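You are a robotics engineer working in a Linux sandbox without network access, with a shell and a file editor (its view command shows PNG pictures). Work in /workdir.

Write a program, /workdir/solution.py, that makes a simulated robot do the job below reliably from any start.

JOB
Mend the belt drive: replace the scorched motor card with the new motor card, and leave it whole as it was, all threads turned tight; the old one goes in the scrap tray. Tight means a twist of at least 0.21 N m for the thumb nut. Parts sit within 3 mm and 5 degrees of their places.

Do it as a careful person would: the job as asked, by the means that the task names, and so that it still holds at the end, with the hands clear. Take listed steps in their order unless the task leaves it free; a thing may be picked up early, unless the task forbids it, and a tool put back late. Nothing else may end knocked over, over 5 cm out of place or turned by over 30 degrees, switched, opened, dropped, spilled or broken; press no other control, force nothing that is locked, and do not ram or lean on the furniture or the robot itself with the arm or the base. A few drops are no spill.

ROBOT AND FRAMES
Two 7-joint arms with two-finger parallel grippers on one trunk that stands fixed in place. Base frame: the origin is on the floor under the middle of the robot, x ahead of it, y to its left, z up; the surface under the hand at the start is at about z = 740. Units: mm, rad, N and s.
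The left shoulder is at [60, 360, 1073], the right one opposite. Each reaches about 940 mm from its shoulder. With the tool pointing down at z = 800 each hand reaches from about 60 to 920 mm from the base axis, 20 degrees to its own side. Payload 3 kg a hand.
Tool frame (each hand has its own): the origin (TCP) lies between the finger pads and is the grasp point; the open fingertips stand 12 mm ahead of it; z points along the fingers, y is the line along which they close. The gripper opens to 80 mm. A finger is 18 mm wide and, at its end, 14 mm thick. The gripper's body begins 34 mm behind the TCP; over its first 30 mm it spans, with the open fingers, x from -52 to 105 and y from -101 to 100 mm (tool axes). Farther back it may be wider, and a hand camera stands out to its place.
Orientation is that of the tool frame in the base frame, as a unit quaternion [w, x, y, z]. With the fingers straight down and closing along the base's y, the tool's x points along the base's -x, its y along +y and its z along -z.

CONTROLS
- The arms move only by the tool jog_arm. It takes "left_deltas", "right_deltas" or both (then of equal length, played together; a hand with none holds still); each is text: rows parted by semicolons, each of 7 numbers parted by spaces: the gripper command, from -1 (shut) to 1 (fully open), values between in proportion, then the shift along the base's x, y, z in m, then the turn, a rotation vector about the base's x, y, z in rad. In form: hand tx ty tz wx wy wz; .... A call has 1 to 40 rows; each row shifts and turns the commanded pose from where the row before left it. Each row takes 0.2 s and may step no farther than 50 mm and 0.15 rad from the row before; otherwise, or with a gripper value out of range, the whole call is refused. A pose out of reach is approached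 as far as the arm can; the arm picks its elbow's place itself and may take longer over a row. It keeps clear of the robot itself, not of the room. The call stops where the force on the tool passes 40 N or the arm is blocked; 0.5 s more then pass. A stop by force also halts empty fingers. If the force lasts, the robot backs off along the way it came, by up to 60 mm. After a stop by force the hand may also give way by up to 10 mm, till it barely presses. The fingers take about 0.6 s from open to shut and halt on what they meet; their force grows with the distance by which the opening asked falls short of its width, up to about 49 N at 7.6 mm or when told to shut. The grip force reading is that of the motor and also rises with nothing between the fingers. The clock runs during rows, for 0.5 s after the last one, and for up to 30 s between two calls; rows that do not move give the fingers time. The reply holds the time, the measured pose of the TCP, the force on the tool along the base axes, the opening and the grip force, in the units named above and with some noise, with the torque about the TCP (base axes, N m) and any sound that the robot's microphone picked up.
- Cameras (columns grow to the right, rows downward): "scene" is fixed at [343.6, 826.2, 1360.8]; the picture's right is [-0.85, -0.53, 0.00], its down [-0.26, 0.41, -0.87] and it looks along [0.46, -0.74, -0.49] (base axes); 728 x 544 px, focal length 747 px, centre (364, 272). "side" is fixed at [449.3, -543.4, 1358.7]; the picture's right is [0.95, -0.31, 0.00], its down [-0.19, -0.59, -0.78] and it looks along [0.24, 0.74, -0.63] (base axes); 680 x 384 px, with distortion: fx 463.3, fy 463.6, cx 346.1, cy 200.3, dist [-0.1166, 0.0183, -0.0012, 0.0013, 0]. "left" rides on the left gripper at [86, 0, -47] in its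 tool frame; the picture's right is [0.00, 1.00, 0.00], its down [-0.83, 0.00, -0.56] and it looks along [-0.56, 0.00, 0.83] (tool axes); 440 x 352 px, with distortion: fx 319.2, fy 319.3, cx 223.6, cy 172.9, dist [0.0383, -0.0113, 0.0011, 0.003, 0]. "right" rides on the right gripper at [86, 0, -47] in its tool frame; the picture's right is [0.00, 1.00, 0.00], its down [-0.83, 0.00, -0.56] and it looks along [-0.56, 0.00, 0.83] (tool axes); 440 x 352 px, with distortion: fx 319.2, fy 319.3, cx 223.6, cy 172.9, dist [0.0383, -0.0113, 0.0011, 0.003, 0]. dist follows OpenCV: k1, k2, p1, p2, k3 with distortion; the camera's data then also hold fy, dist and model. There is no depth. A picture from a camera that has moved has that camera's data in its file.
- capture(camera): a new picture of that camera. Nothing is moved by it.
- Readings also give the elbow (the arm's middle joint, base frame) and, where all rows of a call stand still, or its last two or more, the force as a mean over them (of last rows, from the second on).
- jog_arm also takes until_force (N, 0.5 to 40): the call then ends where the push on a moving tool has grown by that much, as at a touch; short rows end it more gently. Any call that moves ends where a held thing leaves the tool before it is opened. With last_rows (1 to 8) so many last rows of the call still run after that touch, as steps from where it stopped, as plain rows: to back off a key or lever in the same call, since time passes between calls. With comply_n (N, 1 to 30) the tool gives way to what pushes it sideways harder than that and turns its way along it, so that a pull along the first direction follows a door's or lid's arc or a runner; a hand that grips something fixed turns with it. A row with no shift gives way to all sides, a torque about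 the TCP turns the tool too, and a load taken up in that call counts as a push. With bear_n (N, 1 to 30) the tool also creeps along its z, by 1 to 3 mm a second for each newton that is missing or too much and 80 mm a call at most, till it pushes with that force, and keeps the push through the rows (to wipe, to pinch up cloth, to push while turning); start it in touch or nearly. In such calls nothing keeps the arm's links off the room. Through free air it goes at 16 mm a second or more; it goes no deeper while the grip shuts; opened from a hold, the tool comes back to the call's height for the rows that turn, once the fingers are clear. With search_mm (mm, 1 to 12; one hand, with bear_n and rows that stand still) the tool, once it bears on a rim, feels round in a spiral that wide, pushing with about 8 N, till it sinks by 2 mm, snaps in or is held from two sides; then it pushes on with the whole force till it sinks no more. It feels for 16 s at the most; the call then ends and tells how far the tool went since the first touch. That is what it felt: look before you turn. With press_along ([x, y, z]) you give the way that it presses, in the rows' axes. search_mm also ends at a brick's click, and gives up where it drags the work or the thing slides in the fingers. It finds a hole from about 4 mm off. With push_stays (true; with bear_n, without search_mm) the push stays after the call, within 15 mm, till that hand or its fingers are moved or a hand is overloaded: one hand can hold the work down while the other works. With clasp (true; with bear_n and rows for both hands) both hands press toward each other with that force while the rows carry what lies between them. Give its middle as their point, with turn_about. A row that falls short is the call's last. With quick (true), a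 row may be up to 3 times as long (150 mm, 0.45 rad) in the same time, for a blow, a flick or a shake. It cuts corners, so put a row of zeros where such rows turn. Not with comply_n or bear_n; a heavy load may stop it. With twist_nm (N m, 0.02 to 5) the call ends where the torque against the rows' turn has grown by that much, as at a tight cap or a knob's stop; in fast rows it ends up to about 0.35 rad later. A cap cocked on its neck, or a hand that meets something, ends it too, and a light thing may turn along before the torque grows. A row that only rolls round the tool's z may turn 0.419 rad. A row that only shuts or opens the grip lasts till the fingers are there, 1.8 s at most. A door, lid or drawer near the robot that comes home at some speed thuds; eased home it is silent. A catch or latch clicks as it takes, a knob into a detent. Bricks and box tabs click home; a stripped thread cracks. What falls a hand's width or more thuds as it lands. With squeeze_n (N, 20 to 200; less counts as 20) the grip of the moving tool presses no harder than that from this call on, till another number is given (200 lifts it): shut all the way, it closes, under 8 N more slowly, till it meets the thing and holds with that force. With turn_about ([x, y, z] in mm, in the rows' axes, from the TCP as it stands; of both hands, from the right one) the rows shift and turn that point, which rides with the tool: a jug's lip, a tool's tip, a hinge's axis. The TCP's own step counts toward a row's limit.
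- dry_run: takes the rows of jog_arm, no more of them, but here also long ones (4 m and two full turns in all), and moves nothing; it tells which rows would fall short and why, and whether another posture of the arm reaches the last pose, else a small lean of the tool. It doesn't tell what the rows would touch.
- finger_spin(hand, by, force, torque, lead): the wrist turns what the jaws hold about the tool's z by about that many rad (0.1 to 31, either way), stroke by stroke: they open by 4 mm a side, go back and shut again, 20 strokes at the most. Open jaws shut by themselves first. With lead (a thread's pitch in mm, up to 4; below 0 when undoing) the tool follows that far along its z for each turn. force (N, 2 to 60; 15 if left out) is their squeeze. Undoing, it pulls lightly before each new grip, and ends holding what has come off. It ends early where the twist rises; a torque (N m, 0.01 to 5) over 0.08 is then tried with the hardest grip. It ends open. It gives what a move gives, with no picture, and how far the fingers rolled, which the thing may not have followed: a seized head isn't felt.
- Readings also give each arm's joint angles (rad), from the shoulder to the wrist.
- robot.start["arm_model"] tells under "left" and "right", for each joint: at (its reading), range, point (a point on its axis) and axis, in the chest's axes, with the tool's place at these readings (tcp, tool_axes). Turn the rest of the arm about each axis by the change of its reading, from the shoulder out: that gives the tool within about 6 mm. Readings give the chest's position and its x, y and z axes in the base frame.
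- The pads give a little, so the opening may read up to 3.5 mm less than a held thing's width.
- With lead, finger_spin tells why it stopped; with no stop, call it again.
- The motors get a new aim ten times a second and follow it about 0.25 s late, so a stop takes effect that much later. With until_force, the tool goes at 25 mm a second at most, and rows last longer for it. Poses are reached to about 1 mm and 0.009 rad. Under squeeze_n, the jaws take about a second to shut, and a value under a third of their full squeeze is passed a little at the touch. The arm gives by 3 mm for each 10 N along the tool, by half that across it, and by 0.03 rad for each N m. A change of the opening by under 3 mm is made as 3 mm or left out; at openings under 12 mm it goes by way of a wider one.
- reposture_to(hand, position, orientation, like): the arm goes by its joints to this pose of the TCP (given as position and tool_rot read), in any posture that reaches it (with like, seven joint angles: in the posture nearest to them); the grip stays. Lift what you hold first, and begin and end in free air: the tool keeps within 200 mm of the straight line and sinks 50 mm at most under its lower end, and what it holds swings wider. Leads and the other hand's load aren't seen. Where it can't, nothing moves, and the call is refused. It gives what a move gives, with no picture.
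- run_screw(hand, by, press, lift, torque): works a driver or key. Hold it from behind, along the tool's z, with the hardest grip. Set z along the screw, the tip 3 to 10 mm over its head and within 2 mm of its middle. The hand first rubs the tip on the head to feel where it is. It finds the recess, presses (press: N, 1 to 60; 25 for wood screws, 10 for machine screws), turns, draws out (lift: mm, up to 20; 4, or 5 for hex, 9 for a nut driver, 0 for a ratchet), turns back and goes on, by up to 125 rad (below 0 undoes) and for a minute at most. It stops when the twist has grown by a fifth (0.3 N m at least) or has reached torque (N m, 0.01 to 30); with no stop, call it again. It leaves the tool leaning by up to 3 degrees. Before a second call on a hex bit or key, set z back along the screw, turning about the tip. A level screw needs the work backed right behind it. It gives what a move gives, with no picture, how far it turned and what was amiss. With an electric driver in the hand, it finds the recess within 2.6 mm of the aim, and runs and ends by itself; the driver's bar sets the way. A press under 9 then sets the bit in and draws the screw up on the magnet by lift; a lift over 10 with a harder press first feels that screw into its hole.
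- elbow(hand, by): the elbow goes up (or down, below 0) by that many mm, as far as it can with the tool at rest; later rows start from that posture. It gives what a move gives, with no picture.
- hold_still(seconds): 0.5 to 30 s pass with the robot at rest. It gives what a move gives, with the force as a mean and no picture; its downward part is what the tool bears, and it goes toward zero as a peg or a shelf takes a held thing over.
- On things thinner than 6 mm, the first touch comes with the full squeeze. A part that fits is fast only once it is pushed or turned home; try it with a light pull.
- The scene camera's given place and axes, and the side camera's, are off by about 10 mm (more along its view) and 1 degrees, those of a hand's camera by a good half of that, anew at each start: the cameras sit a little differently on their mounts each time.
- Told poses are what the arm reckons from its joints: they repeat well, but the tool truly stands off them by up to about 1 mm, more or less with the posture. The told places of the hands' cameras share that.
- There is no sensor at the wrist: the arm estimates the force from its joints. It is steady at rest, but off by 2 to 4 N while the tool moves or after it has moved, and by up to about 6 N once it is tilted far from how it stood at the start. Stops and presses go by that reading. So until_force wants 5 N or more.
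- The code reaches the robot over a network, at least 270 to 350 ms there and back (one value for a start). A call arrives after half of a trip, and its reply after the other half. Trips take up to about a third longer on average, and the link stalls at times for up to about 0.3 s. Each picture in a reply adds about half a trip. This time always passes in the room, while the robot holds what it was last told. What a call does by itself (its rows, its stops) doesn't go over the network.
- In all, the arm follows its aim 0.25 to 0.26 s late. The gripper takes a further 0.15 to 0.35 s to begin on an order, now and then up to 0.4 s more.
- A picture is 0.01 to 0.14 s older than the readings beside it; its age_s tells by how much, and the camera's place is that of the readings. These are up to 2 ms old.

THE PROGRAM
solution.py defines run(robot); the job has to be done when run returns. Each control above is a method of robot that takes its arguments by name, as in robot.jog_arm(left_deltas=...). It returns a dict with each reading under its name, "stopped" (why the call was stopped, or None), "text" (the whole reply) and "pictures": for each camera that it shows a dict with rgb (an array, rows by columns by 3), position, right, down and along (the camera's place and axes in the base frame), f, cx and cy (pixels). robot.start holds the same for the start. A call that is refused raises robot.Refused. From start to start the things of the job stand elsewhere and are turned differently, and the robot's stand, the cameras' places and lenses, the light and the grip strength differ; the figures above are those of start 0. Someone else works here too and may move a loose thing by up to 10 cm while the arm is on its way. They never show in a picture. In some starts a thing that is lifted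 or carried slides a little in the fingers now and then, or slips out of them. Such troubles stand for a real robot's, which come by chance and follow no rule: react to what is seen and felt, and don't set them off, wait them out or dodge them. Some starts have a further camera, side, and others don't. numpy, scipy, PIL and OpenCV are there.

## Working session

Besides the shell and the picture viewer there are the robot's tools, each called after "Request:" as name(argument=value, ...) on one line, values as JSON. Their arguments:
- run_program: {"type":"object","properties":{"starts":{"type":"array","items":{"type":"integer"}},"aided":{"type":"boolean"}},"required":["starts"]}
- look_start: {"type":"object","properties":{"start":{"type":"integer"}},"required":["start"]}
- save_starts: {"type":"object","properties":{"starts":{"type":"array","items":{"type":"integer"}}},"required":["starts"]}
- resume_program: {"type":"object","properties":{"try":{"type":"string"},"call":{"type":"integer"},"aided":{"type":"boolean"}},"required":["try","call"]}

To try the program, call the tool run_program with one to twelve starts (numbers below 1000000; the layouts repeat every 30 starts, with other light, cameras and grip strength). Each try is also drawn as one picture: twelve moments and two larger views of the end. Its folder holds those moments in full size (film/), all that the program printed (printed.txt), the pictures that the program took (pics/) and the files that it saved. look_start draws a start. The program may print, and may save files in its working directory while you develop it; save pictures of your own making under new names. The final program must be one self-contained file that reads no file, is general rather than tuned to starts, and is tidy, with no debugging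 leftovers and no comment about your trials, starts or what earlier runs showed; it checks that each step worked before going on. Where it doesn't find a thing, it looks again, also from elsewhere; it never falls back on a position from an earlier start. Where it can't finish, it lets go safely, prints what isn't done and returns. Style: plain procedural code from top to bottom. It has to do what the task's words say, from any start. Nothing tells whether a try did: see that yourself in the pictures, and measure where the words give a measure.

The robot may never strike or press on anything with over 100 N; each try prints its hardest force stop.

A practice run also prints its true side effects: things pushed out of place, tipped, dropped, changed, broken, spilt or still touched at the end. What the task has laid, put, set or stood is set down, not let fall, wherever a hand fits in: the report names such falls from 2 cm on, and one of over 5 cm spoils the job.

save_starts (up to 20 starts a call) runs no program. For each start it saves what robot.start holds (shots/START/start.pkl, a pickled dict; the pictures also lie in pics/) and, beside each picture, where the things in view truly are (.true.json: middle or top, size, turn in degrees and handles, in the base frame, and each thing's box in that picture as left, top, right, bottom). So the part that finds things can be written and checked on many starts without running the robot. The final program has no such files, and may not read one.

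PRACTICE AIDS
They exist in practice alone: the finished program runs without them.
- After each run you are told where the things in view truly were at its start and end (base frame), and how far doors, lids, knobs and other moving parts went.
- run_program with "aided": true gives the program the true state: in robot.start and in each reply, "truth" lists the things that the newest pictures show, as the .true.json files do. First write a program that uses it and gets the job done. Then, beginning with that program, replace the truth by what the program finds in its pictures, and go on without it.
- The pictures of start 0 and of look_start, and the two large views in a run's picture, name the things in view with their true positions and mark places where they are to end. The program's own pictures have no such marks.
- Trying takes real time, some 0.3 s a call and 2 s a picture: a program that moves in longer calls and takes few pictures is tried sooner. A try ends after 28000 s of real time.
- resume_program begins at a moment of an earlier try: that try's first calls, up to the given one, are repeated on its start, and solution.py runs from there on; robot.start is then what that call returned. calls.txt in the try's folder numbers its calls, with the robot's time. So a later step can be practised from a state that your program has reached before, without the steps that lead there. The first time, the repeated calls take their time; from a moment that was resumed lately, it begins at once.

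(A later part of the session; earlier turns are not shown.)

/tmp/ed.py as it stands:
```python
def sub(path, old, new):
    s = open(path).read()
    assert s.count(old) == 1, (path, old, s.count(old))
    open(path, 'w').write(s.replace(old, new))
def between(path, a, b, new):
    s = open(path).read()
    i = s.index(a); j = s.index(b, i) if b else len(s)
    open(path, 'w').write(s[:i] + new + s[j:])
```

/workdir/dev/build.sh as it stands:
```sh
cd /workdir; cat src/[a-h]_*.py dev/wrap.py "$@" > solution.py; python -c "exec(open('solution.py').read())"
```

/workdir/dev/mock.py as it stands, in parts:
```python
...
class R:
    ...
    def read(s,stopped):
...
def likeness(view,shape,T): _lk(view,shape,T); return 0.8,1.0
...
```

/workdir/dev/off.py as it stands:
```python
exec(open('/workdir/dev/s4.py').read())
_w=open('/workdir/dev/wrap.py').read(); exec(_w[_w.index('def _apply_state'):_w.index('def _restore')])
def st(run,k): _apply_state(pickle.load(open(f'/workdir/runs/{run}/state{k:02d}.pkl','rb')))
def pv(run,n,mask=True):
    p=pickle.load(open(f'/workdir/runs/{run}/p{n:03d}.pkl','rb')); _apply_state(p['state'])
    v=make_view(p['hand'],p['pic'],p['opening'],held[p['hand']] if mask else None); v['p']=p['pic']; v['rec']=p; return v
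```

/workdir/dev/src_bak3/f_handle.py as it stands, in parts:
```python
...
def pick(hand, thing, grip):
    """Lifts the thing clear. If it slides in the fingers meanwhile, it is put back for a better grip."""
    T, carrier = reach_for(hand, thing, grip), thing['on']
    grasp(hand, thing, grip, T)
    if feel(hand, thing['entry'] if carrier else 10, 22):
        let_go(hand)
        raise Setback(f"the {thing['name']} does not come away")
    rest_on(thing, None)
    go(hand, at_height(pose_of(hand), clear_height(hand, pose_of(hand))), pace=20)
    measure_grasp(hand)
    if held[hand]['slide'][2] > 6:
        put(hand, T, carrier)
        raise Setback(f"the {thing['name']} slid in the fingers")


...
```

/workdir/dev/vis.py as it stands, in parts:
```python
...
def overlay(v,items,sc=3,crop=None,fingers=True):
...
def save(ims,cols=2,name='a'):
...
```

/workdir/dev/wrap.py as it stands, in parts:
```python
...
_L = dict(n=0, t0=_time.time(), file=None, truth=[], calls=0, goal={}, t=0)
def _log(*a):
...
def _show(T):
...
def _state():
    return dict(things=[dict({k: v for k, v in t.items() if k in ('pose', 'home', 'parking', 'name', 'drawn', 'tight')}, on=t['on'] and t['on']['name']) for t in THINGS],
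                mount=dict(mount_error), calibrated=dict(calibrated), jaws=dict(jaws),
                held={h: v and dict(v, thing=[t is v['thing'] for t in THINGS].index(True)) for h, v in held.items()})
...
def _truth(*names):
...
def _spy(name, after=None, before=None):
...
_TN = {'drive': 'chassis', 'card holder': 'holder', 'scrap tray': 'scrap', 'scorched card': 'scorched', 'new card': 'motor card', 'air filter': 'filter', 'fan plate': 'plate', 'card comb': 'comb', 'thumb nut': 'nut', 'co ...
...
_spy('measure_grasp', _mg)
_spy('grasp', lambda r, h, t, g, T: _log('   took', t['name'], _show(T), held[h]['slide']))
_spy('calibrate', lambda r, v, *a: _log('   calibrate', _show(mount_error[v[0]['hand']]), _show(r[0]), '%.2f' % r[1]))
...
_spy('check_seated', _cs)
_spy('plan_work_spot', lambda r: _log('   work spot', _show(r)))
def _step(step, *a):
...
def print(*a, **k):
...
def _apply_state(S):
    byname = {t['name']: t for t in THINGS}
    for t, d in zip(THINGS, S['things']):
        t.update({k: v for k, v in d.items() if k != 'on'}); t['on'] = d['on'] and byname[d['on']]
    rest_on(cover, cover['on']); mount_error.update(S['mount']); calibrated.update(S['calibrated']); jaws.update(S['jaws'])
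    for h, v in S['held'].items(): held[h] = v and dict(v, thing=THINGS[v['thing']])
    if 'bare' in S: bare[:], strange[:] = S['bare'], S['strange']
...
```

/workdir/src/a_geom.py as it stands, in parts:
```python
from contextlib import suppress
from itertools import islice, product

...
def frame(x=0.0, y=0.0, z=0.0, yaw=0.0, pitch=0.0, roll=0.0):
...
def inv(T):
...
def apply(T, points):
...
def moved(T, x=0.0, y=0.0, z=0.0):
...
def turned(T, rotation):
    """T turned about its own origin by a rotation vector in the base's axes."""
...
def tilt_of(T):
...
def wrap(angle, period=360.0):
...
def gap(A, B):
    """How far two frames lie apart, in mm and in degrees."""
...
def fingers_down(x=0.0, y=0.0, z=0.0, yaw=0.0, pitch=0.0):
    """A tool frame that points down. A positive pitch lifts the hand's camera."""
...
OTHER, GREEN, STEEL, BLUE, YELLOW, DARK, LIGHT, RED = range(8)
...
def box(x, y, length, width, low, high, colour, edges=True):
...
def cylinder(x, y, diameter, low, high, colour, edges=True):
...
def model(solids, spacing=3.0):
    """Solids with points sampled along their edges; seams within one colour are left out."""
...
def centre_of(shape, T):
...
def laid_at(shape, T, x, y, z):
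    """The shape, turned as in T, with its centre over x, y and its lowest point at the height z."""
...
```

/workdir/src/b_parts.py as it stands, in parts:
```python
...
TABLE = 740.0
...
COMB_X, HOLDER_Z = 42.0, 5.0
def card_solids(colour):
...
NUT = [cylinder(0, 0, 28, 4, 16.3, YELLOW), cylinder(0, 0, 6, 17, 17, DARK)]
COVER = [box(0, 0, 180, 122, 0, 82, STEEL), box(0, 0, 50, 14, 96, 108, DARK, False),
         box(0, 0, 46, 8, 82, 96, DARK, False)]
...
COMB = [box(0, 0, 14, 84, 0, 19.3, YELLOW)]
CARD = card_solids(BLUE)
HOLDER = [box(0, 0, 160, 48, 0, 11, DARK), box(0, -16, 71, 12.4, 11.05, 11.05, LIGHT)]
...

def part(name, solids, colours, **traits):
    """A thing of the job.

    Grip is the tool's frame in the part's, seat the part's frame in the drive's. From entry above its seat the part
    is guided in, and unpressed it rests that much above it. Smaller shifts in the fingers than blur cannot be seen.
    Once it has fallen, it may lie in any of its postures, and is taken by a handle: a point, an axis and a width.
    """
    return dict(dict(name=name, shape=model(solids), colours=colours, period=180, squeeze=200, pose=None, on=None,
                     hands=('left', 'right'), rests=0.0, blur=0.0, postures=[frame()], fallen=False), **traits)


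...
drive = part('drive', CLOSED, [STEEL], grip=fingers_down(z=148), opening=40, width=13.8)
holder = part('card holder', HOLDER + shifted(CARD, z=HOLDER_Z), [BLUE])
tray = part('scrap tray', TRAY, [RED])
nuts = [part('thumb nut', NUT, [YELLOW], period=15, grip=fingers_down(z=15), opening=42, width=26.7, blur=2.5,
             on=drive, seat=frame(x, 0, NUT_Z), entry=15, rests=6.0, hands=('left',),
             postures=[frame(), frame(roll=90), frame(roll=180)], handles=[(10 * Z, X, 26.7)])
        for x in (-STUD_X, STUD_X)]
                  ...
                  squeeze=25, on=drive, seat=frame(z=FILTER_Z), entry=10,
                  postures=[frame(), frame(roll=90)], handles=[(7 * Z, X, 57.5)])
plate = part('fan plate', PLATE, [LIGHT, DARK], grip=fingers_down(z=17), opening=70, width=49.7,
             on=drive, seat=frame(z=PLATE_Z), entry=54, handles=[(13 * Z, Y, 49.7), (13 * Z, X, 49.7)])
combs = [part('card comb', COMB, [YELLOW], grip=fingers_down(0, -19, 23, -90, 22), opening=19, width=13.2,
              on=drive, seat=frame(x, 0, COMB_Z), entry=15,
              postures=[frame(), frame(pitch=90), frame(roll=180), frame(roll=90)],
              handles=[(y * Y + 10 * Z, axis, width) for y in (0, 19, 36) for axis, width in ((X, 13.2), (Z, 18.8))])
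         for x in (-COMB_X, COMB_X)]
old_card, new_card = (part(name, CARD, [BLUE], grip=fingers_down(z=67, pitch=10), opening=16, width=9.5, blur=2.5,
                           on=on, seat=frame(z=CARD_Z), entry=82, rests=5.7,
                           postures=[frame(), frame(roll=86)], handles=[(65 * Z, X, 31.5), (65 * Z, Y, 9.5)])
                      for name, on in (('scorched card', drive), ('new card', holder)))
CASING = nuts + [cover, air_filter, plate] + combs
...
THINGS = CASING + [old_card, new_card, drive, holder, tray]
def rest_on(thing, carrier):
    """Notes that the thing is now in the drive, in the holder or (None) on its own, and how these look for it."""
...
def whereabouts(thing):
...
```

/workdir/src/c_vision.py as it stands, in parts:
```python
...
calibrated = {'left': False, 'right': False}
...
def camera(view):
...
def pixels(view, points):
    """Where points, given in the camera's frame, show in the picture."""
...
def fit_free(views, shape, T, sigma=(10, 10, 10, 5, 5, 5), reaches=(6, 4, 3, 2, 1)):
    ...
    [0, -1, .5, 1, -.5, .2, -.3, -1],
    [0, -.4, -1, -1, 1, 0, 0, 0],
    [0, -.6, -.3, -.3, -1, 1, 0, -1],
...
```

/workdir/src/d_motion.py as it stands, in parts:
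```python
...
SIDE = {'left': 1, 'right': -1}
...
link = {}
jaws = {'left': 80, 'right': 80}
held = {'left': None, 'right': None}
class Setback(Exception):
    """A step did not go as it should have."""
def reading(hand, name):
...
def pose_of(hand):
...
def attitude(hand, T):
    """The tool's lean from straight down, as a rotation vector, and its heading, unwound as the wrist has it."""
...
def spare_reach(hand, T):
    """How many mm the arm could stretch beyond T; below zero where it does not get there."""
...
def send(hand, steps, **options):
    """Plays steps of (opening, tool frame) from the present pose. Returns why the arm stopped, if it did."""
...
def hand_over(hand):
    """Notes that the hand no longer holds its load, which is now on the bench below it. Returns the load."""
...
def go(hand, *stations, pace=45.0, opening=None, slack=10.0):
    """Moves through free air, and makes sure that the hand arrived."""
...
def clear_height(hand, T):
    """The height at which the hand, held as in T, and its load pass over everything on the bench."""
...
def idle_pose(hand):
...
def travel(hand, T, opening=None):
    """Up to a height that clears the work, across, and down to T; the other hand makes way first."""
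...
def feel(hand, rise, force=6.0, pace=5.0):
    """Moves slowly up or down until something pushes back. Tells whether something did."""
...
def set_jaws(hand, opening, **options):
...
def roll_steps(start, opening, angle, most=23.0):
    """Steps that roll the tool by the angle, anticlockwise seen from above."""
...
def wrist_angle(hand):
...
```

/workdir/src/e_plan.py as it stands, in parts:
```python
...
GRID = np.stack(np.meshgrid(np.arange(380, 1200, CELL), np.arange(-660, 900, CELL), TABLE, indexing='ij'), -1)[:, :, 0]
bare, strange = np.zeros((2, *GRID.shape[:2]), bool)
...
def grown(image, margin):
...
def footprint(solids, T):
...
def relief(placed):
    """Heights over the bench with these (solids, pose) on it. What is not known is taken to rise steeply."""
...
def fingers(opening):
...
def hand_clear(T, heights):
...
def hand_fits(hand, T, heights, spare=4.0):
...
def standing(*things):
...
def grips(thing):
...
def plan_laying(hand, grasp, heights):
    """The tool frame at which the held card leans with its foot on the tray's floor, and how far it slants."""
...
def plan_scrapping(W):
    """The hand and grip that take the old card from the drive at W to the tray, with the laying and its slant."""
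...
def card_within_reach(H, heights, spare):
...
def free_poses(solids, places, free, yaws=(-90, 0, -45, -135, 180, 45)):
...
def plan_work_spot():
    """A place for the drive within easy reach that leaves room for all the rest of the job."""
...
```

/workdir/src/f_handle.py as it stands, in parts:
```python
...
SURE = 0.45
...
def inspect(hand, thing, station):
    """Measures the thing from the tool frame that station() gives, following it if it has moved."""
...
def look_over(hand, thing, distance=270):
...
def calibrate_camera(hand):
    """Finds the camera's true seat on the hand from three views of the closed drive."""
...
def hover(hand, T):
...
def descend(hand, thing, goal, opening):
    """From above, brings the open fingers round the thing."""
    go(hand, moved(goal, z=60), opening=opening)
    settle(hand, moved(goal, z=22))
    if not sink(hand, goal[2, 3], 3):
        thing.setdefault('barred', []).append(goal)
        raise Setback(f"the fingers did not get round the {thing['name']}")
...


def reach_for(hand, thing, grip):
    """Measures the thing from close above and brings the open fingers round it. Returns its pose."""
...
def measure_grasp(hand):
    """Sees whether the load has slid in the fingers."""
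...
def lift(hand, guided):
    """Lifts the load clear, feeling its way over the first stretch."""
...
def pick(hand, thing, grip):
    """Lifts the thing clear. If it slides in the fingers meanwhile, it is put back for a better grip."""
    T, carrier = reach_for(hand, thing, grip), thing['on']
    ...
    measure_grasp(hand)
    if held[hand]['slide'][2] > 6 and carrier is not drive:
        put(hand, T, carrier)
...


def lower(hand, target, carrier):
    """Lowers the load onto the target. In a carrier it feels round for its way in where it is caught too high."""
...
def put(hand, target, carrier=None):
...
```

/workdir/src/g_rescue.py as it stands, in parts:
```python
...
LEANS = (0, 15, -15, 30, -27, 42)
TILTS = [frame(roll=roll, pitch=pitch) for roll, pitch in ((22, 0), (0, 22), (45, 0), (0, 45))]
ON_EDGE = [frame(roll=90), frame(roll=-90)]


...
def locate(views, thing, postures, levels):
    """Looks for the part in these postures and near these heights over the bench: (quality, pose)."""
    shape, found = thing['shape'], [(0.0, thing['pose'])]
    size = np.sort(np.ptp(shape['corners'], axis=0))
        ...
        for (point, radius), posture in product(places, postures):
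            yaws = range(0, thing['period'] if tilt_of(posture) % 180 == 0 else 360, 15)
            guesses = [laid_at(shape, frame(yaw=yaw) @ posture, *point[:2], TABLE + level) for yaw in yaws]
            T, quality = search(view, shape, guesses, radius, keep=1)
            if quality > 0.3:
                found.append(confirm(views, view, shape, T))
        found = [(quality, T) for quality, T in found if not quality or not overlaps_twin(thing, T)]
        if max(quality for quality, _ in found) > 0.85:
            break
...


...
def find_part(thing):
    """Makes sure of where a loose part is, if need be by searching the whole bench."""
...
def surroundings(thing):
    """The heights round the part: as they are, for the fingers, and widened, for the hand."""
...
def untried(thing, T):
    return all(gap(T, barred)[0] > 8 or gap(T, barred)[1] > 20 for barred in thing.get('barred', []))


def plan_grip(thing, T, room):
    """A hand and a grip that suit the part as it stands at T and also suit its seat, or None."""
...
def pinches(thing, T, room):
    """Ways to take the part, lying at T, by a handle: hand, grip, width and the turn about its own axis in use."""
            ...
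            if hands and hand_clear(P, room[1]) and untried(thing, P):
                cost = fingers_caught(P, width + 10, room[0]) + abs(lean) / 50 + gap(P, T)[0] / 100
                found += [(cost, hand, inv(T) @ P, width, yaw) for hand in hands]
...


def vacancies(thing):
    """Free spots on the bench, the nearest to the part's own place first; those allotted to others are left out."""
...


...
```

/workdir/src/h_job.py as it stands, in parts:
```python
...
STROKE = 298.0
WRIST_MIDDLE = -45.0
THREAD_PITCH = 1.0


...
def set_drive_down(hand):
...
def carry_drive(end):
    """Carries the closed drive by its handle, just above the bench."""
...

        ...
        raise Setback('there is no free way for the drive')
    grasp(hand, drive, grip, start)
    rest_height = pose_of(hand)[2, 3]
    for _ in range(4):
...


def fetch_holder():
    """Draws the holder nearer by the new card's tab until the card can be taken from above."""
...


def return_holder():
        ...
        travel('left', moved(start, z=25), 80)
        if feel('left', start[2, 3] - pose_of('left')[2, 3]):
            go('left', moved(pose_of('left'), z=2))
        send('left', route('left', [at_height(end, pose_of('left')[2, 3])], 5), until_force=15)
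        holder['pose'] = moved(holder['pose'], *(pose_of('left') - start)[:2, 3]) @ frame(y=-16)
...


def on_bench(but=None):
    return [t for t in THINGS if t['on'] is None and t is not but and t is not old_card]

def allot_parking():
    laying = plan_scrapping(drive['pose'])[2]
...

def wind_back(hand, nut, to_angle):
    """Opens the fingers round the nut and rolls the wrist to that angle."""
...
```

```bash
cd /workdir; python - <<'EOF'
exec(open('/tmp/ed.py').read())
p='src/f_handle.py'
sub(p,"if held[hand]['slide'][2] > 6 and carrier is not drive:","if held[hand]['slide'][2] > 6:")
p='src/b_parts.py'
sub(p,"postures=[frame(), frame(pitch=90), frame(roll=180), frame(roll=90)],","postures=[frame(), frame(roll=90), frame(roll=180), frame(pitch=90)],")
sub('src/a_geom.py','from itertools import islice, product','from itertools import chain, islice, product')
p='src/g_rescue.py'
sub(p,"ON_EDGE = [frame(roll=90), frame(roll=-90)]\n","")
sub(p,"abs(lean) / 50 + gap(P, T)[0] / 100","abs(lean) / 50 + abs(roll) / 20 + gap(P, T)[0] / 100")
between(p,'def vacancies(',None,'''def vacancies(thing, room):
    """Free spots on the bench, the nearest to the part's own place first; those allotted to others are left out."""
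    reserved = [(t['shape']['solids'], t['parking'][2]) for t in CASING
                if t['on'] and t is not thing and new_card['on'] is not drive]
    free = (grown(~bare, 12) == 0) & (grown(relief(standing(*on_bench(thing)) + reserved), 12) == 0)
    own = thing['parking'][2] if 'parking' in thing else thing['pose']
    places = GRID[::5, ::5].reshape(-1, 3)
    places = places[np.argsort(np.linalg.norm(places - own[:3, 3], axis=1))]
    length, width, height = np.ptp(thing['shape']['corners'], axis=0)
    floor = [box(0, 0, length + 16, max(width, height) + 16, 0, 1, OTHER)]
    spots = list(islice(free_poses(floor, places, free, range(-180, 180, 45)), 0, 1800, 3))
    return [own] * ('parking' in thing and not room[0][footprint(thing['shape']['solids'], own)].any()) + spots


def layings(hand, shape, grip, T, spots, room, drop=0):
    """The spots on which the hand can lay down its load, held as in T, each with the pose that goes with it."""
    if hand_clear(laid_at(shape, T, 0, 0, TABLE + drop) @ grip, np.zeros(bare.shape)):
        for spot in spots:
            target = laid_at(shape, spot @ T, *spot[:2, 3], spot[2, 3] + drop)
            if hand_fits(hand, target @ grip, room[1], 12):
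                yield spot, target


def rescues(thing, T, posture, spots, room):
    """Ways to bring the part from T into the posture: hand, grip, width, where it is let go and where it then lies.

    Where the hand cannot lean far enough, a low part is let go a little short of its posture and tips into it.
    """
    shape, choices = thing['shape'], pinches(thing, T, room)
    low = np.ptp(apply(posture, shape['corners'])[:, 2]) < 30
    for short, drop in [(0, 0)] + [(10, 0), (18, 0), (12, 9), (20, 9)] * int(low):
        for hand, grip, width, yaw in choices:
            S = posture @ frame(yaw=-yaw) if tilt_of(posture) else posture
            lean = attitude(hand, S @ grip)[0]
            angle = np.linalg.norm(lean)
            if short <= angle < 66 + short and abs((S @ grip)[2, 1]) < 0.3:
                ways = layings(hand, shape, grip, turned(S, -lean * short / max(angle, 1)), spots, room, drop)
                for spot, target in islice(ways, 12):
                    yield hand, grip, width, target, laid_at(shape, spot @ S, *spot[:3, 3])


def plan_rescue(thing, room):
    """The next move that brings a part upright, the new card into its holder, or the old one into the tray."""
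    if thing is old_card:
        spots = [tray['pose'] @ frame(z=4, yaw=yaw) for yaw in (0, 180)]
        return next(rescues(thing, thing['pose'], thing['postures'][1], spots, room), None)
    spots = vacancies(thing, room)

    def to_upright(T):
        if thing is new_card:
            return rescues(thing, T, frame(), [holder['pose'] @ frame(z=HOLDER_Z)], room)
        return (way for way in rescues(thing, T, frame(), spots, room) if plan_grip(thing, way[-1], room))

    halfway = (way for posture in thing['postures'][1:2]
               for way in islice(rescues(thing, thing['pose'], posture, spots, room), 60)
               if next(to_upright(way[-1]), None))
    return next(chain(to_upright(thing['pose']), halfway), None)


def rescue(thing, room):
    way = plan_rescue(thing, room)
    if way is None:
        thing.update(fallen=True, barred=[])
        raise Setback(f"the {thing['name']} cannot be taken where it lies")
    hand, grip, width, target, _ = way
    travel(hand, hover(hand, thing['pose'] @ grip))
    descend(hand, thing, thing['pose'] @ grip, min(width + 12, 80))
    thing['fallen'] = True
    grasp(hand, thing, grip, thing['pose'], width)
    lift(hand, 20 if thing['pose'][2, 3] < TABLE + 30 else 60)
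    put(hand, target, holder if thing is new_card and tilt_of(target) < 45 else None)
    thing['fallen'] = thing['on'] is None


def in_tray(thing):
    corners = apply(inv(tray['pose']) @ thing['pose'], thing['shape']['corners'])
    return (np.abs(corners).max(0) < [100, 65, 45]).all()


def make_ready(thing):
    """Sees to it that a loose part is where the job can go on with it, and notes the hand and grip for it there."""
    for _ in range(6):
        if thing['on'] is None:
            find_part(thing)
        if thing['on'] or (thing is old_card and in_tray(thing)):
            return
        room = surroundings(thing)
        choice = plan_grip(thing, thing['pose'], room)
        if choice:
            thing['parking'] = *choice, thing['parking'][2]
            return
        rescue(thing, room)
    raise Setback(f"the {thing['name']} cannot be set right")


def put_down(hand):
    """Sets the load down on its own place on the bench, or else on the nearest free one."""
    thing, grasp = held[hand]['thing'], held[hand]['grasp']
    room, T = surroundings(thing), pose_of(hand) @ grasp if thing['fallen'] else frame()
    for _, target in layings(hand, thing['shape'], inv(grasp), T, vacancies(thing, room), room):
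        if thing['fallen'] or plan_grip(thing, target, room):
            return put(hand, target)
    raise Setback(f"there is no room to put the {thing['name']} down")


''')

p='src/h_job.py'
sub(p,"THREAD_PITCH = 1.0\n","RISE_PER_STROKE = 1.0 * STROKE / 360\nATTEMPTS = 8\n")
sub(p,"    grasp(hand, drive, grip, start)\n","    grasp(hand, drive, grip, start, drive['width'])\n")
sub(p,'''        if feel('left', start[2, 3] - pose_of('left')[2, 3]):
            go('left', moved(pose_of('left'), z=2))
''','''        if feel('left', start[2, 3] - 4 - pose_of('left')[2, 3], pace=2):
            go('left', moved(pose_of('left'), z=3))
''')
between(p,'def on_bench(','def allot_parking','')
between(p,'def wind_back(',None,'''def wind_back(hand, nut, height, to_angle):
    """Opens the fingers, centres them on the nut at that height over its seat, and rolls the wrist to that angle."""
    here, opening = pose_of(hand), nut['opening']
    x, y, z = (whereabouts(nut) @ nut['grip'])[:3, 3]
    centred = fingers_down(x, y, z + np.clip(height, 0, nut['rests']), attitude(hand, here)[1])
    if send(hand, [(opening, here), (opening, centred)] + roll_steps(centred, opening, to_angle - wrist_angle(hand))):
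        raise Setback('the fingers caught on the nut')


def stroke(hand, nut, angle, squeeze, most=23.0, **options):
    """Shuts the fingers on the nut and turns it. Returns why the turn ended early, if it did."""
    here = pose_of(hand)
    stopped = send(hand, [(0, here)] + roll_steps(here, 0, angle, most), squeeze_n=squeeze, **options)
    if abs(reading(hand, 'width') - nut['width']) > 3:
        raise Setback('the fingers lost the nut')
    return stopped


def undo_nut(hand, nut, grip):
    """Turns the nut until a light pull takes it off its stud."""
    reach_for(hand, nut, grip)
    for count in range(14):
        wind_back(hand, nut, count * RISE_PER_STROKE, WRIST_MIDDLE - STROKE / 2)
        stroke(hand, nut, STROKE, 200)
        if count < 7:
            continue
        before = pose_of(hand)
        held[hand] = dict(thing=nut, grip=grip, width=nut['width'], slide=np.zeros(6), grasp=inv(grip))
        rest_on(nut, None)
        if not feel(hand, 12, 8):
            return
        held[hand] = None
        rest_on(nut, drive)
        go(hand, before)
    raise Setback('the thumb nut does not come off')


def twist_tight(hand, nut):
    """Turns the nut in the hardest grip until it resists, and tells whether it then bore a twist that is tight."""
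    wind_back(hand, nut, 0, WRIST_MIDDLE + 30)
    for _ in range(2):
        if not stroke(hand, nut, -60, 200, most=3, twist_nm=0.25):
            return False
        stroke(hand, nut, -7, 200, most=2)
        loaded = reading(hand, 'torque')[2]
        set_jaws(hand, nut['opening'])
        if abs(loaded - reading(hand, 'torque')[2]) > 0.26:
            return True
    return False


def tighten_nut(hand, nut):
    """Runs the nut down in a grip too light to harm the thread, then turns it tight."""
    for count in range(12):
        wind_back(hand, nut, nut['rests'] - count * RISE_PER_STROKE, WRIST_MIDDLE + STROKE / 2)
        stroke(hand, nut, -STROKE, 20)
        if count >= 7 and twist_tight(hand, nut):
            return
    raise Setback('the thumb nut does not come tight')


def park(thing):
    """Takes the part off the drive, or from wherever it has got to, and sets it down on the bench."""
    make_ready(thing)
    hand, grip, _ = thing['parking']
    (undo_nut if thing['on'] is drive and thing['name'] == 'thumb nut' else pick)(hand, thing, grip)
    put_down(hand)
    if thing['fallen']:
        raise Setback(f"the {thing['name']} did not come down flat on the bench")


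def check_seated(hand, thing, grip):
    seat = whereabouts(thing)
    view = inspect(hand, drive, lambda: hover(hand, whereabouts(thing) @ grip))
    T, quality = fit_free([view], thing['shape'], whereabouts(thing), (3, 3, 3, 2, 2, 2), (3, 2, 1.5, 1))
    if quality < SURE or gap(T, whereabouts(thing))[0] > 5:
        rest_on(thing, None)
        thing.update(pose=seat, fallen=True)
        make_ready(thing)
        if thing['on'] is not drive:
            raise Setback(f"the {thing['name']} did not sit in its place")


def fetch(hand, thing, grip):
    """Measures the part's seat with an empty hand, then picks the part up. Returns the seat."""
    inspect(hand, drive, lambda: hover(hand, drive['pose'] @ thing['seat'] @ grip))
    pick(hand, thing, grip)
    return drive['pose'] @ thing['seat']


def refit(thing):
    make_ready(thing)
    hand, grip, _ = thing['parking']
    if thing['on'] is None:
        put(hand, fetch(hand, thing, grip), drive)
    check_seated(hand, thing, grip)


def refit_nut(nut):
    make_ready(nut)
    hand, grip, _ = nut['parking']
    if nut['on'] is None:
        lower(hand, fetch(hand, nut, grip), drive)
        rest_on(hand_over(hand), drive)
        stroke(hand, nut, WRIST_MIDDLE - STROKE / 2 - wrist_angle(hand), 200)
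    else:
        reach_for(hand, nut, grip)
    tighten_nut(hand, nut)
    go(hand, moved(pose_of(hand), z=40), pace=15)
    check_seated(hand, nut, grip)


def lay_in_tray(hand):
    """Leans the card into the tray and lets it sink onto the floor on the opening fingers."""
    look_over(hand, tray, 320)
    measure_grasp(hand)
    T = plan_laying(hand, held[hand]['grasp'], grown(relief(standing(*on_bench(tray))), 10))[0]
    if T is None:
        raise Setback('the scrap tray is out of reach')
    travel(hand, moved(T, z=30))
    feel(hand, T[2, 3] - 2 - pose_of(hand)[2, 3])
    if pose_of(hand)[2, 3] > T[2, 3] + 14:
        raise Setback('the scorched card does not reach the floor of the tray')
    here = pose_of(hand)
    hand_over(hand)['fallen'] = True
    send(hand, [(opening, here) for opening in range(16, 81, 8)])
    go(hand, here @ frame(z=-30), pace=5)


def scrap_old_card():
    if not any(held.values()):
        make_ready(old_card)
    if old_card['on'] is drive:
        hand, grip = plan_scrapping(drive['pose'])[:2]
        pick(hand, old_card, grip)
    for hand in SIDE:
        if held[hand]:
            lay_in_tray(hand)
            make_ready(old_card)


def fit_new_card():
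    """Lowers the new card onto its connector and presses it home with the shut fingertips."""
    make_ready(new_card)
    if new_card['on'] is holder:
        look_over('left', holder)
        if not card_within_reach(holder['pose'], surroundings(holder)[0], 0):
            fetch_holder()
        ends = whereabouts(new_card), drive['pose'] @ new_card['seat']
        grip = max(grips(new_card), key=lambda g: min(spare_reach('left', T @ g) for T in ends))
        put('left', fetch('left', new_card, grip), drive)
    home = whereabouts(new_card) @ fingers_down(z=84.4)
    travel('left', moved(home, z=20), 0)
    for force in (25, 32, 38):
        feel('left', home[2, 3] - 16 - pose_of('left')[2, 3], force, pace=1.2)
        if 'snap' in link['reading']['text'] or pose_of('left')[2, 3] < home[2, 3] + 1:
            go('left', moved(home, z=40), pace=15)
            return check_seated('left', new_card, new_card['grip'])
        go('left', moved(home, z=10), pace=15)
    go('left', moved(home, z=40), pace=15)
    pick('left', new_card, new_card['grip'])
    raise Setback('the new card does not go home')


def set_up():
    carry_drive(plan_work_spot())
    for hand in SIDE:
        if not calibrated[hand]:
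            calibrate_camera(hand)


def recover():
    """After a setback, lifts both hands clear and puts down what they hold; the scorched card is kept for the tray."""
    for hand in SIDE:
        thing = held[hand] and held[hand]['thing']
        if thing is drive:
            set_drive_down(hand)
        elif not thing and jaws[hand] == 0:
            set_jaws(hand, min(reading(hand, 'width') + 10, 80), squeeze_n=200)
        here = pose_of(hand)
        if here[2, 3] < clear_height(hand, here) - 5:
            feel(hand, clear_height(hand, here) - here[2, 3], 25)
        if thing is new_card and not thing['fallen']:
            put(hand, holder['pose'] @ frame(z=HOLDER_Z), holder)
        elif held[hand] and (thing is not old_card or thing['fallen']):
            put_down(hand)


def persist(step, *arguments):
    """Runs a step, and again after each setback. Tells whether it was done."""
    for attempt in range(ATTEMPTS):
        try:
            if attempt:
                recover()
            step(*arguments)
            return True
        except (Setback, link['robot'].Refused) as trouble:
            print(f'Setback: {trouble}.')
    return False


def withdraw():
    """Puts down whatever is still held and brings both hands clear of the work."""
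    old_card['fallen'] = True
    recover()
    for hand in SIDE:
        travel(hand, idle_pose(hand))


def run(robot):
    link.update(robot=robot, reading=robot.start)
    steps = [('find the drive, the new card and the tray', survey),
             ('bring the drive within reach', set_up),
             ('bring the new card within reach', fetch_holder),
             ('find room for the parts', allot_parking)]
    steps += [(f"take off the {t['name']}", park, t) for t in CASING]
    steps += [('put the scorched card in the tray', scrap_old_card), ('fit the new card', fit_new_card)]
    steps += [(f"refit the {t['name']}", refit_nut if t['name'] == 'thumb nut' else refit, t) for t in CASING[::-1]]
    tidying = [('put the card holder back', return_holder), ('put the drive back', return_drive)]
    while steps and persist(*steps[0][1:]):
        steps.pop(0)
    undone = steps + tidying if steps else [step for step in tidying if not persist(step[1])]
    persist(withdraw)
    if undone:
        print('Not done: ' + '; '.join(step[0] for step in undone) + '.')
''')
sub(p,'''def fetch_holder():''','''def return_drive():
    if 'home' in drive:
        carry_drive(drive['home'])


def fetch_holder():''')

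p='dev/wrap.py'
sub(p,"('pose', 'home', 'parking', 'name', 'drawn', 'tight')","('pose', 'home', 'parking', 'name', 'drawn', 'fallen', 'barred')")
sub(p,"lambda r, h, t, g, T: _log('   took'","lambda r, h, t, g, T, w: _log('   took'")
sub(p,"_spy('plan_work_spot'","""_spy('locate', lambda r, v, t, p, l: (_log('   locate', t['name'], len(v), len(p), '%.2f' % r[0], _show(r[1])), _truth(_TN[t['name']])))
_spy('descend', lambda r, h, t, g, o: t['on'] is None and _log('   close-up', t['name'], '%.2f %.2f' % _L['like']))
_spy('plan_rescue', lambda r, t, room: _log('   rescue', t['name'], r and (r[0], 'pinch', _show(t['pose'] @ r[1]), r[2], 'target', _show(r[3]), 'tool', _show(r[3] @ r[1]))))
_spy('plan_work_spot'""")
sub(p,"    for h, v in S['held'].items(): held[h] = v and dict(v, thing=THINGS[v['thing']])","    for h, v in S['held'].items(): held[h] = v and dict(dict(width=THINGS[v['thing']]['width']), **dict(v, thing=THINGS[v['thing']]))")
EOF
grep -n "a-g\|a-h" dev/*.py dev/*.sh | head; cat dev/s1.py | head -30; sh dev/build.sh && echo built
```

```text
dev/mock.py:3:src=''.join(open(f).read() for f in sorted(glob.glob('/workdir/src/[a-h]_*.py'))); exec(compile(src,'src','exec'))
dev/vis.py:2:for f in sorted(glob.glob('/workdir/src/[a-h]_*.py')): exec(compile(open(f).read(),f,'exec'))
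dev/build.sh:1:cd /workdir; cat src/[a-h]_*.py dev/wrap.py "$@" > solution.py; python -c "exec(open('solution.py').read())"
exec(open('/workdir/dev/vis.py').read())
def lp(run,n):
    p=pickle.load(open(f'/workdir/runs/{run}/p{n:03d}.pkl','rb')); v=make_view(p['hand'],p['pic'],p['opening']); v['p']=p['pic']; v['rec']=p; return v
PAL=np.array([[128,0,128],[0,200,0],[90,130,200],[0,0,255],[255,255,0],[30,30,30],[230,230,230],[255,0,0]],'u1')
if __name__=='__main__' and sys.argv[0].endswith('s1.py'):
    ims=[]
    for s in sys.argv[1:]:
        for n in (1,2,3,4):
            v=lp(f'013_start{s}',n); ims.append(v['p']['rgb'])
    save(ims,4)
built
```

```bash
cd /workdir; cat dev/vis.py; cat > dev/t1.py <<'EOF'
exec(open('/workdir/dev/off.py').read())
ims=[]
for ns,name,k,xy in (((3,4),'comb',1,(847,-388)),((10,11),'nut',0,(741,-311)),((17,18),'nut',1,(643,-237)),((17,18),'comb',0,(608,-204)),((3,4),'nut',0,(583,-108))):
    V=[pv('020_start0',n) for n in ns]
    for v in V:
        uv=pixels(v,apply(inv(camera(v)),[*xy,750])).astype(int); r=55
        pad=np.pad(v['p']['rgb'],((r,r),(r,r),(0,0))); c=np.pad(PAL[v['colours']],((r,r),(r,r),(0,0)))
        if 0<=uv[0]<440 and 0<=uv[1]<352:
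            for a in (pad,c): ims.append(cv2.resize(a[uv[1]:uv[1]+2*r,uv[0]:uv[0]+2*r],None,fx=3,fy=3,interpolation=cv2.INTER_NEAREST))
save(ims,4)
EOF
python dev/t1.py
```

```text
import pickle,glob,sys,time,json
for f in sorted(glob.glob('/workdir/src/[a-h]_*.py')): exec(compile(open(f).read(),f,'exec'))
np.set_printoptions(precision=2,suppress=True,linewidth=200)
def load(run,n,hand='left'):
    p=pickle.load(open(f'/workdir/runs/{run}/s_{n}.pkl','rb')); v=make_view(hand,p,p['last'][hand+'_width']); v['p']=p; return v
def show(T): 
    e=Rotation.from_matrix(T[:3,:3]).as_euler('ZYX',degrees=True); return '%s %s'%(np.round(T[:3,3],2),np.round(e,2))
def overlay(v,items,sc=3,crop=None,fingers=True):
    im=cv2.resize(v['p']['rgb'] if 'p' in v else v['rgb'].clip(0,255).astype('u1'),None,fx=sc,fy=sc,interpolation=cv2.INTER_CUBIC)
    for shape,T in items:
        tc=inv(camera(v))@T; eye=inv(tc)[:3,3]; P=shape['points']
        fa=((eye-P)*shape['normal_a']).sum(1)>0; fb=((eye-P)*shape['normal_b']).sum(1)>0
        k=((fa!=fb)|(fa&shape['sharp']))&~hidden(P,eye,shape['solids'])
        for u in pixels(v,apply(tc,P[k])):
            cv2.circle(im,tuple(np.round(((u+.5)*sc-.5)*16).astype(int)),14,(255,0,255),-1,cv2.LINE_AA,4)
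    if fingers:
        m=cv2.resize(finger_mask(v).astype('u1'),None,fx=sc,fy=sc,interpolation=cv2.INTER_NEAREST)
        cv2.drawContours(im,cv2.findContours(m,cv2.RETR_LIST,cv2.CHAIN_APPROX_SIMPLE)[0],-1,(0,255,255),1)
    if crop: im=im[crop[1]*sc:crop[3]*sc,crop[0]*sc:crop[2]*sc]
    return im
def save(ims,cols=2,name='a'):
    h=max(i.shape[0] for i in ims); w=max(i.shape[1] for i in ims)
    M=np.zeros((h*((len(ims)+cols-1)//cols),w*cols,3),'u1')
    for k,i in enumerate(ims): M[k//cols*h:k//cols*h+i.shape[0],k%cols*w:k%cols*w+i.shape[1]]=i
    cv2.imwrite(f'/workdir/v/{name}.png',M[:,:,::-1])
def cal0():
    mount_error['left']=frame(5.05,5.05,2.1,0.52,-0.08,0.48); calibrated['left']=True
def rect(v,T,ext,sc,grid=10):
    "plane z=0 of T; ext=(x0,x1,y0,y1)"
    X,Y=np.meshgrid(np.arange(ext[0],ext[1],1/sc),np.arange(ext[3],ext[2],-1/sc))
    uv=pixels(v,apply(inv(camera(v))@T,np.stack([X,Y,0*X],-1))).astype('f4')
    im=cv2.remap(v['p']['rgb'],uv,None,cv2.INTER_CUBIC)
    im=(255*(im/255.)**0.7).astype('u1')
    for x in range(int(np.ceil(ext[0]/grid))*grid,int(ext[1]),grid):
        cv2.putText(im,str(x),(int((x-ext[0])*sc)+2,10),0,0.35,(255,0,255),1)
        for y in range(int(np.ceil(ext[2]/grid))*grid,int(ext[3]),grid):
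            cv2.drawMarker(im,(int(round((x-ext[0])*sc)),int(round((ext[3]-y)*sc))),(255,0,255),0,5)
    for y in range(int(np.ceil(ext[2]/grid))*grid,int(ext[3]),grid): cv2.putText(im,str(y),(0,int((ext[3]-y)*sc)),0,0.35,(255,0,255),1)
    return im
def tune(views,build,T,vals,free=False,it=3):
    "coordinate descent on named dimensions"
    vals=dict(vals)
    def cost(vals):
        M=model(build(**vals),2.0); c=0;n=0
        for v,P in zip(views,Ps):
            tc=inv(camera(v))@P; m=match_edges(v,M,tc,1.5); r=misses(v,m,tc)
            c-=(m['weight']*np.exp(-(r/1.0)**2)).sum()
        return c
    Ps=[T]*len(views) if not isinstance(T,list) else T
    for k in range(it):
        M=model(build(**vals),2.0)
        Ps=[(fit_free([v],M,P,(.5,.5,.3,.1,.1,.2),(2,1.5,1)) if free else fit_resting([v],M,P,(2,1.5,1)))[0] for v,P in zip(views,Ps)]
        for n in vals:
            st=np.arange(-6,7)*(0.3 if k==0 else 0.1)
            vals[n]=round(vals[n]+st[np.argmin([cost({**vals,n:vals[n]+s}) for s in st])],2)
    print(vals); [print('  ',show(P)) for P in Ps]
    return vals,Ps
```

View /workdir/v/a.png

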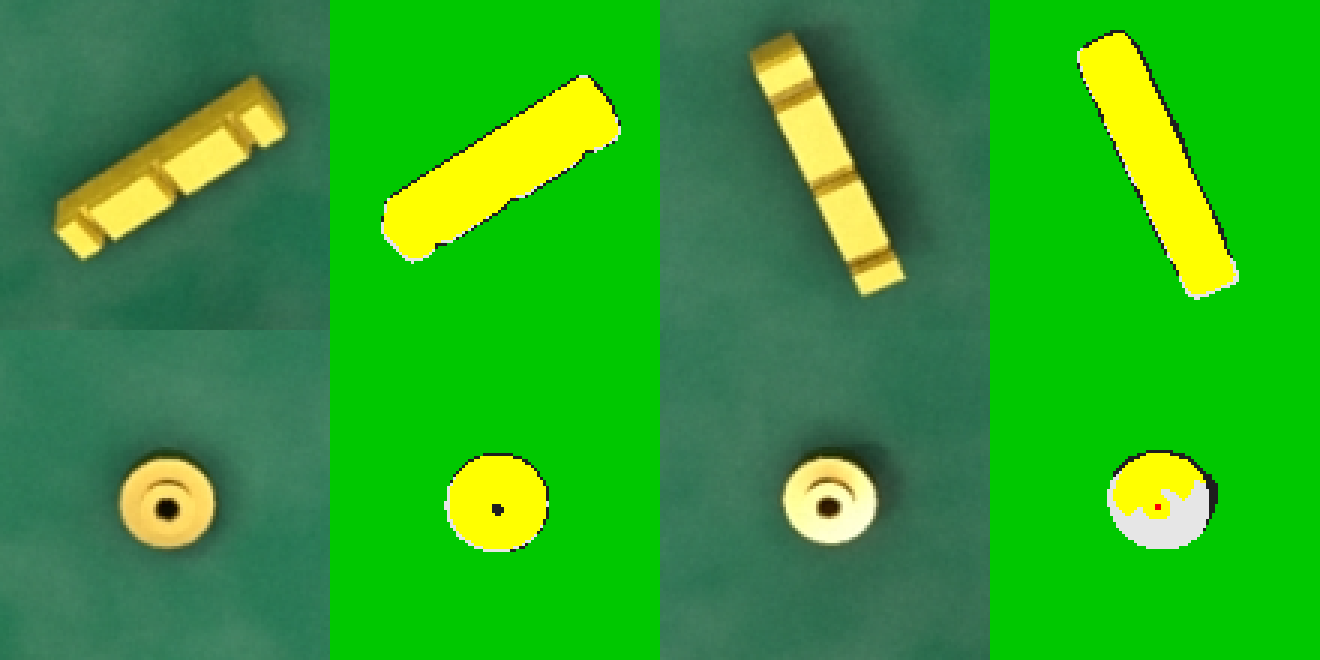

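```bash
cd /workdir; python - <<'EOF'
exec(open('/tmp/ed.py').read())
p='src/b_parts.py'
sub(p,"COVER = [box(0, 0, 180","NUT_BOSS = [cylinder(0, 0, 14, 0.3, 4, YELLOW), cylinder(0, 0, 6, 0, 0.3, DARK)]\nCOVER = [box(0, 0, 180")
sub(p,"CARD = card_solids(BLUE)","COMB_SLITS = [box(0, y, width, gap, -0.3, depth, YELLOW)\n              for y in (-30, 0, 30) for width, gap, depth in ((14, 5.5, 0), (14.6, 3, 9.5))]\nCARD = card_solids(BLUE)")
sub(p,"def part(name, solids, colours, **traits):","def part(name, solids, colours, underside=(), **traits):")
sub(p,"""    return dict(dict(name=name, shape=model(solids), colours=colours, period=180, squeeze=200, pose=None, on=None,
                     hands=('left', 'right'), rests=0.0, blur=0.0, postures=[frame()], fallen=False), **traits)
""","""    plain = dict(period=180, squeeze=200, hands=('left', 'right'), rests=0.0, blur=0.0, postures=[frame()])
    return dict(plain, name=name, shape=model(solids), all_round=model(solids + list(underside)), colours=colours,
                pose=None, on=None, fallen=False, barred=[]) | traits


def rolled(*angles):
    return [frame(roll=angle) for angle in angles]
""")
sub(p,"part('thumb nut', NUT, [YELLOW], period=15, grip=fingers_down(z=15), opening=42, width=26.7, blur=2.5,\n             on=drive,","part('thumb nut', NUT, [YELLOW], NUT_BOSS, period=15, grip=fingers_down(z=15), opening=42, width=26.7,\n             blur=2.5, on=drive,")
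sub(p,"postures=[frame(), frame(roll=90), frame(roll=180)], handles","postures=rolled(0, 90, -90, 180), handles")
sub(p,"postures=[frame(), frame(roll=90)], handles=[(7","postures=rolled(0, 90, -90), handles=[(7")
sub(p,"part('card comb', COMB, [YELLOW], grip","part('card comb', COMB, [YELLOW], COMB_SLITS, grip")
sub(p,"postures=[frame(), frame(roll=90), frame(roll=180), frame(pitch=90)],","postures=rolled(0, 90, -90, 180) + [frame(pitch=90), frame(pitch=-90)],")
sub(p,"postures=[frame(), frame(roll=86)], handles","postures=rolled(0, 86, -86), handles")
sub('src/c_vision.py',"[0, -.4, -1, -1, 1, 0, 0, 0],","[0, -.4, -1, -1, 1, 0, .3, 0],")
sub('src/f_handle.py',"thing.setdefault('barred', []).append(goal)","thing['barred'].append(goal)")
p='src/g_rescue.py'
sub(p,"thing.get('barred', [])","thing['barred']")
sub(p,"TILTS = [frame(roll=roll, pitch=pitch) for roll, pitch in ((22, 0), (0, 22), (45, 0), (0, 45))]","TILTS = rolled(22, -22, 45, -45) + [frame(pitch=angle) for angle in (22, -22, 45, -45)]")
sub(p,"shape, found = thing['shape'], [(0.0, thing['pose'])]","shape, found = thing['all_round'], [(0.0, thing['pose'])]")
sub(p,"thing['period'] if tilt_of(posture) % 180 == 0 else 360, 15)","180 if 1 < tilt_of(posture) < 179 else thing['period'], 15)")
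sub(p,"""            if quality > 0.3:
                found.append(confirm(views, view, shape, T))
""","""            if quality > 0.3:
                quality, T = confirm(views, view, shape, T)
                found.append((quality + 0.04 * (tilt_of(T) > 60), T))  # a part on its side shows more to bear out
""")
EOF
cat > dev/t2.py <<'EOF'
exec(open('/workdir/dev/off.py').read())
def sh(T):
    e=Rotation.from_matrix(T[:3,:3]).as_euler('ZYX',degrees=True); return '(%.1f %.1f %.1f|%.0f %.0f %.0f)'%(*T[:3,3],*e)
_cf=confirm; LOG=[]
def confirm(*a):
    r=_cf(*a); LOG.append((r[0],a[3],r[1])); return r
def test(V,thing,xy,top=4,postures=None):
    LOG.clear(); t0=time.time()
    thing.update(on=None,fallen=True,pose=frame(*xy,TABLE,-90))
    q,T=locate(V,thing,postures or thing['postures'],(0,60,120))
    print(thing['name'],xy,'-> %.2f'%q,sh(T),'tilt %.0f'%tilt_of(T),'%.1fs'%(time.time()-t0),len(LOG))
    for q,A,B in sorted(LOG,key=lambda l:-l[0])[:top]: print('      %.2f'%q,sh(A),sh(B))
    return T
if sys.argv[0].endswith('t2.py'):
  for ns,thing,xy in (((3,4),combs[1],(820,-400)),((10,11),nuts[0],(760,-300)),((17,18),nuts[1],(660,-237)),((17,18),combs[0],(608,-184))):
    V=[pv('020_start0',n) for n in ns]
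    if thing is not combs[1]: combs[1].update(pose=frame(847,-388,TABLE,-146),fallen=False)
    if thing is nuts[1]: nuts[0].update(pose=frame(741,-311,TABLE),fallen=False)
    test(V,thing,xy)
EOF
python dev/t2.py
```

```text
card comb (820, -400) -> 1.03 (847.4 -388.1 759.3|34 0 180) tilt 180 2.0s 8
      0.99 (847.2 -388.3 759.3|34 0 180) (847.4 -388.1 759.3|34 0 180)
      0.99 (847.2 -388.3 759.3|34 0 180) (847.4 -388.1 759.3|34 0 180)
      0.96 (847.1 -388.5 740.3|34 0 0) (847.6 -388.5 740.3|34 0 0)
      0.96 (847.2 -388.5 740.3|34 0 0) (847.6 -388.5 740.3|34 0 0)
thumb nut (760, -300) -> 0.84 (741.8 -311.2 757.0|3 0 180) tilt 180 5.4s 67
      0.80 (741.5 -311.6 757.0|2 0 180) (741.8 -311.2 757.0|3 0 180)
      0.80 (741.5 -311.6 757.0|2 0 180) (741.8 -311.2 757.0|2 0 180)
      0.80 (742.0 -310.6 757.0|0 0 180) (741.8 -311.2 757.0|2 0 180)
      0.80 (742.0 -310.6 757.0|2 0 180) (741.8 -311.2 757.0|4 0 180)
thumb nut (660, -237) -> 0.47 (848.3 -391.6 781.6|-2 -12 -178) tilt 167 3.0s 30
      0.80 (742.0 -310.0 757.0|1 0 180) (741.9 -310.3 757.0|2 0 180)
      0.80 (741.8 -310.6 757.0|-0 0 180) (741.9 -310.3 757.0|2 0 180)
      0.75 (741.5 -310.4 740.0|2 0 0) (741.6 -310.3 740.0|0 0 0)
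      0.75 (742.6 -307.7 740.0|1 0 0) (741.7 -310.3 740.0|3 0 0)
card comb (608, -184) -> 0.49 (829.7 -379.7 764.0|-83 84 -116) tilt 93 6.2s 21
      0.96 (846.3 -387.1 759.3|33 0 180) (846.6 -387.8 759.3|34 0 180)
      0.96 (847.3 -389.1 740.3|34 0 0) (847.2 -388.8 740.3|34 0 0)
      0.96 (847.1 -388.0 740.3|34 0 0) (847.2 -388.8 740.3|34 0 0)
      0.96 (846.6 -388.0 759.3|34 0 180) (846.6 -387.8 759.3|34 0 180)
```

```bash
cd /workdir; sed -i 's/    if quality < SURE:\n        return False/X/' src/g_rescue.py; cat > dev/t3.py <<'EOF'
exec(open('/workdir/dev/t2.py').read())
import re
ims=[]
for run in sorted(glob.glob('/workdir/runs/017_*')):
    run=run.split('/')[-1]; L=open(f'/workdir/runs/{run}/log.txt').read()
    ns=[int(n) for n in re.findall(r'PIC (\d+) \w+ inspect<look_over<scrap_old_card',L)]
    if len(ns)<2: print(run,'none'); continue
    v=pv(run,ns[-1]); tr=[t for t in v['rec']['truth'] if 'scorch' in t['name']]
    old_card.update(on=None,fallen=True,pose=tray['pose'])
    t0=time.time(); q,T=locate([v],old_card,old_card['postures'],[0]); old_card['pose']=T
    print(run,'%.2f'%q,sh(T),centre_of(old_card['shape'],T).round(),tr and (tr[0]['centre'],tr[0]['tilt']),in_tray(old_card),'%.1fs'%(time.time()-t0))
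    ims.append(overlay(v,[(old_card['shape'],T)],1))
    # close-up likeness
    out={}
    for n in re.findall(r'PIC (\d+) \w+ measure_grasp',L):
        v=pv(run,int(n),False); h=held[v['hand']]
        out.setdefault(h['thing']['name'],[]).append(round(float(likeness(v,h['thing']['shape'],v['tool']@h['grasp'])[0]),2))
    print('    ',{k:(min(x),max(x)) for k,x in out.items()})
save(ims,3)
EOF
python dev/t3.py
```

```text
017_start0 0.58 (812.5 -86.0 741.1|87 0 -86) [776. -84. 744.] ([774.0, -83.0, 747.0], 86) True 0.8s
     {'thumb nut': (0.7, 0.92), 'cover': (0.79, 0.82), 'air filter': (0.97, 0.99), 'fan plate': (0.86, 0.9), 'card comb': (0.97, 1.0), 'scorched card': (0.49, 0.64), 'new card': (0.53, 0.61)}
017_start32 0.64 (870.4 -325.7 741.1|105 0 -86) [ 836. -335.  744.] ([834.0, -336.0, 747.0], 86) True 0.9s
     {'thumb nut': (0.75, 0.94), 'cover': (0.89, 0.93), 'air filter': (0.66, 0.99), 'fan plate': (0.79, 0.88), 'card comb': (0.94, 1.0), 'scorched card': (0.51, 0.62), 'new card': (0.55, 0.69)}
017_start34 0.65 (928.5 -140.3 741.1|85 0 -86) [ 892. -137.  744.] ([890.0, -138.0, 747.0], 86) True 0.5s
     {'thumb nut': (0.88, 0.99), 'cover': (0.87, 0.91), 'air filter': (0.96, 0.99), 'fan plate': (0.73, 0.77), 'card comb': (0.98, 1.0), 'scorched card': (0.51, 0.66), 'new card': (0.69, 0.72)}
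017_start35 0.61 (792.4 -183.0 741.1|73 0 -86) [ 758. -173.  744.] ([755.0, -172.0, 747.0], 86) True 0.4s
     {'thumb nut': (0.92, 0.95), 'cover': (0.91, 0.93), 'air filter': (0.98, 0.98), 'fan plate': (0.68, 0.82), 'card comb': (0.96, 0.99), 'scorched card': (0.54, 0.68), 'new card': (0.56, 0.66)}
017_start37 0.62 (838.0 -195.9 741.1|65 0 -86) [ 805. -180.  744.] ([805.0, -179.0, 747.0], 86) True 0.6s
     {'thumb nut': (0.76, 0.93), 'cover': (0.85, 0.91), 'air filter': (0.98, 0.99), 'fan plate': (0.64, 0.84), 'card comb': (0.99, 1.0), 'scorched card': (0.53, 0.68), 'new card': (0.62, 0.73)}
017_start41 none
017_start52 0.67 (840.1 -27.3 741.1|15 0 -86) [831.   7. 744.] ([830.0, 8.0, 747.0], 86) True 0.7s
     {'thumb nut': (0.72, 0.94), 'cover': (0.79, 0.89), 'air filter': (0.96, 0.99), 'fan plate': (0.72, 0.87), 'card comb': (0.91, 1.0), 'scorched card': (0.47, 0.64), 'new card': (0.62, 0.67)}
017_start59 none
```

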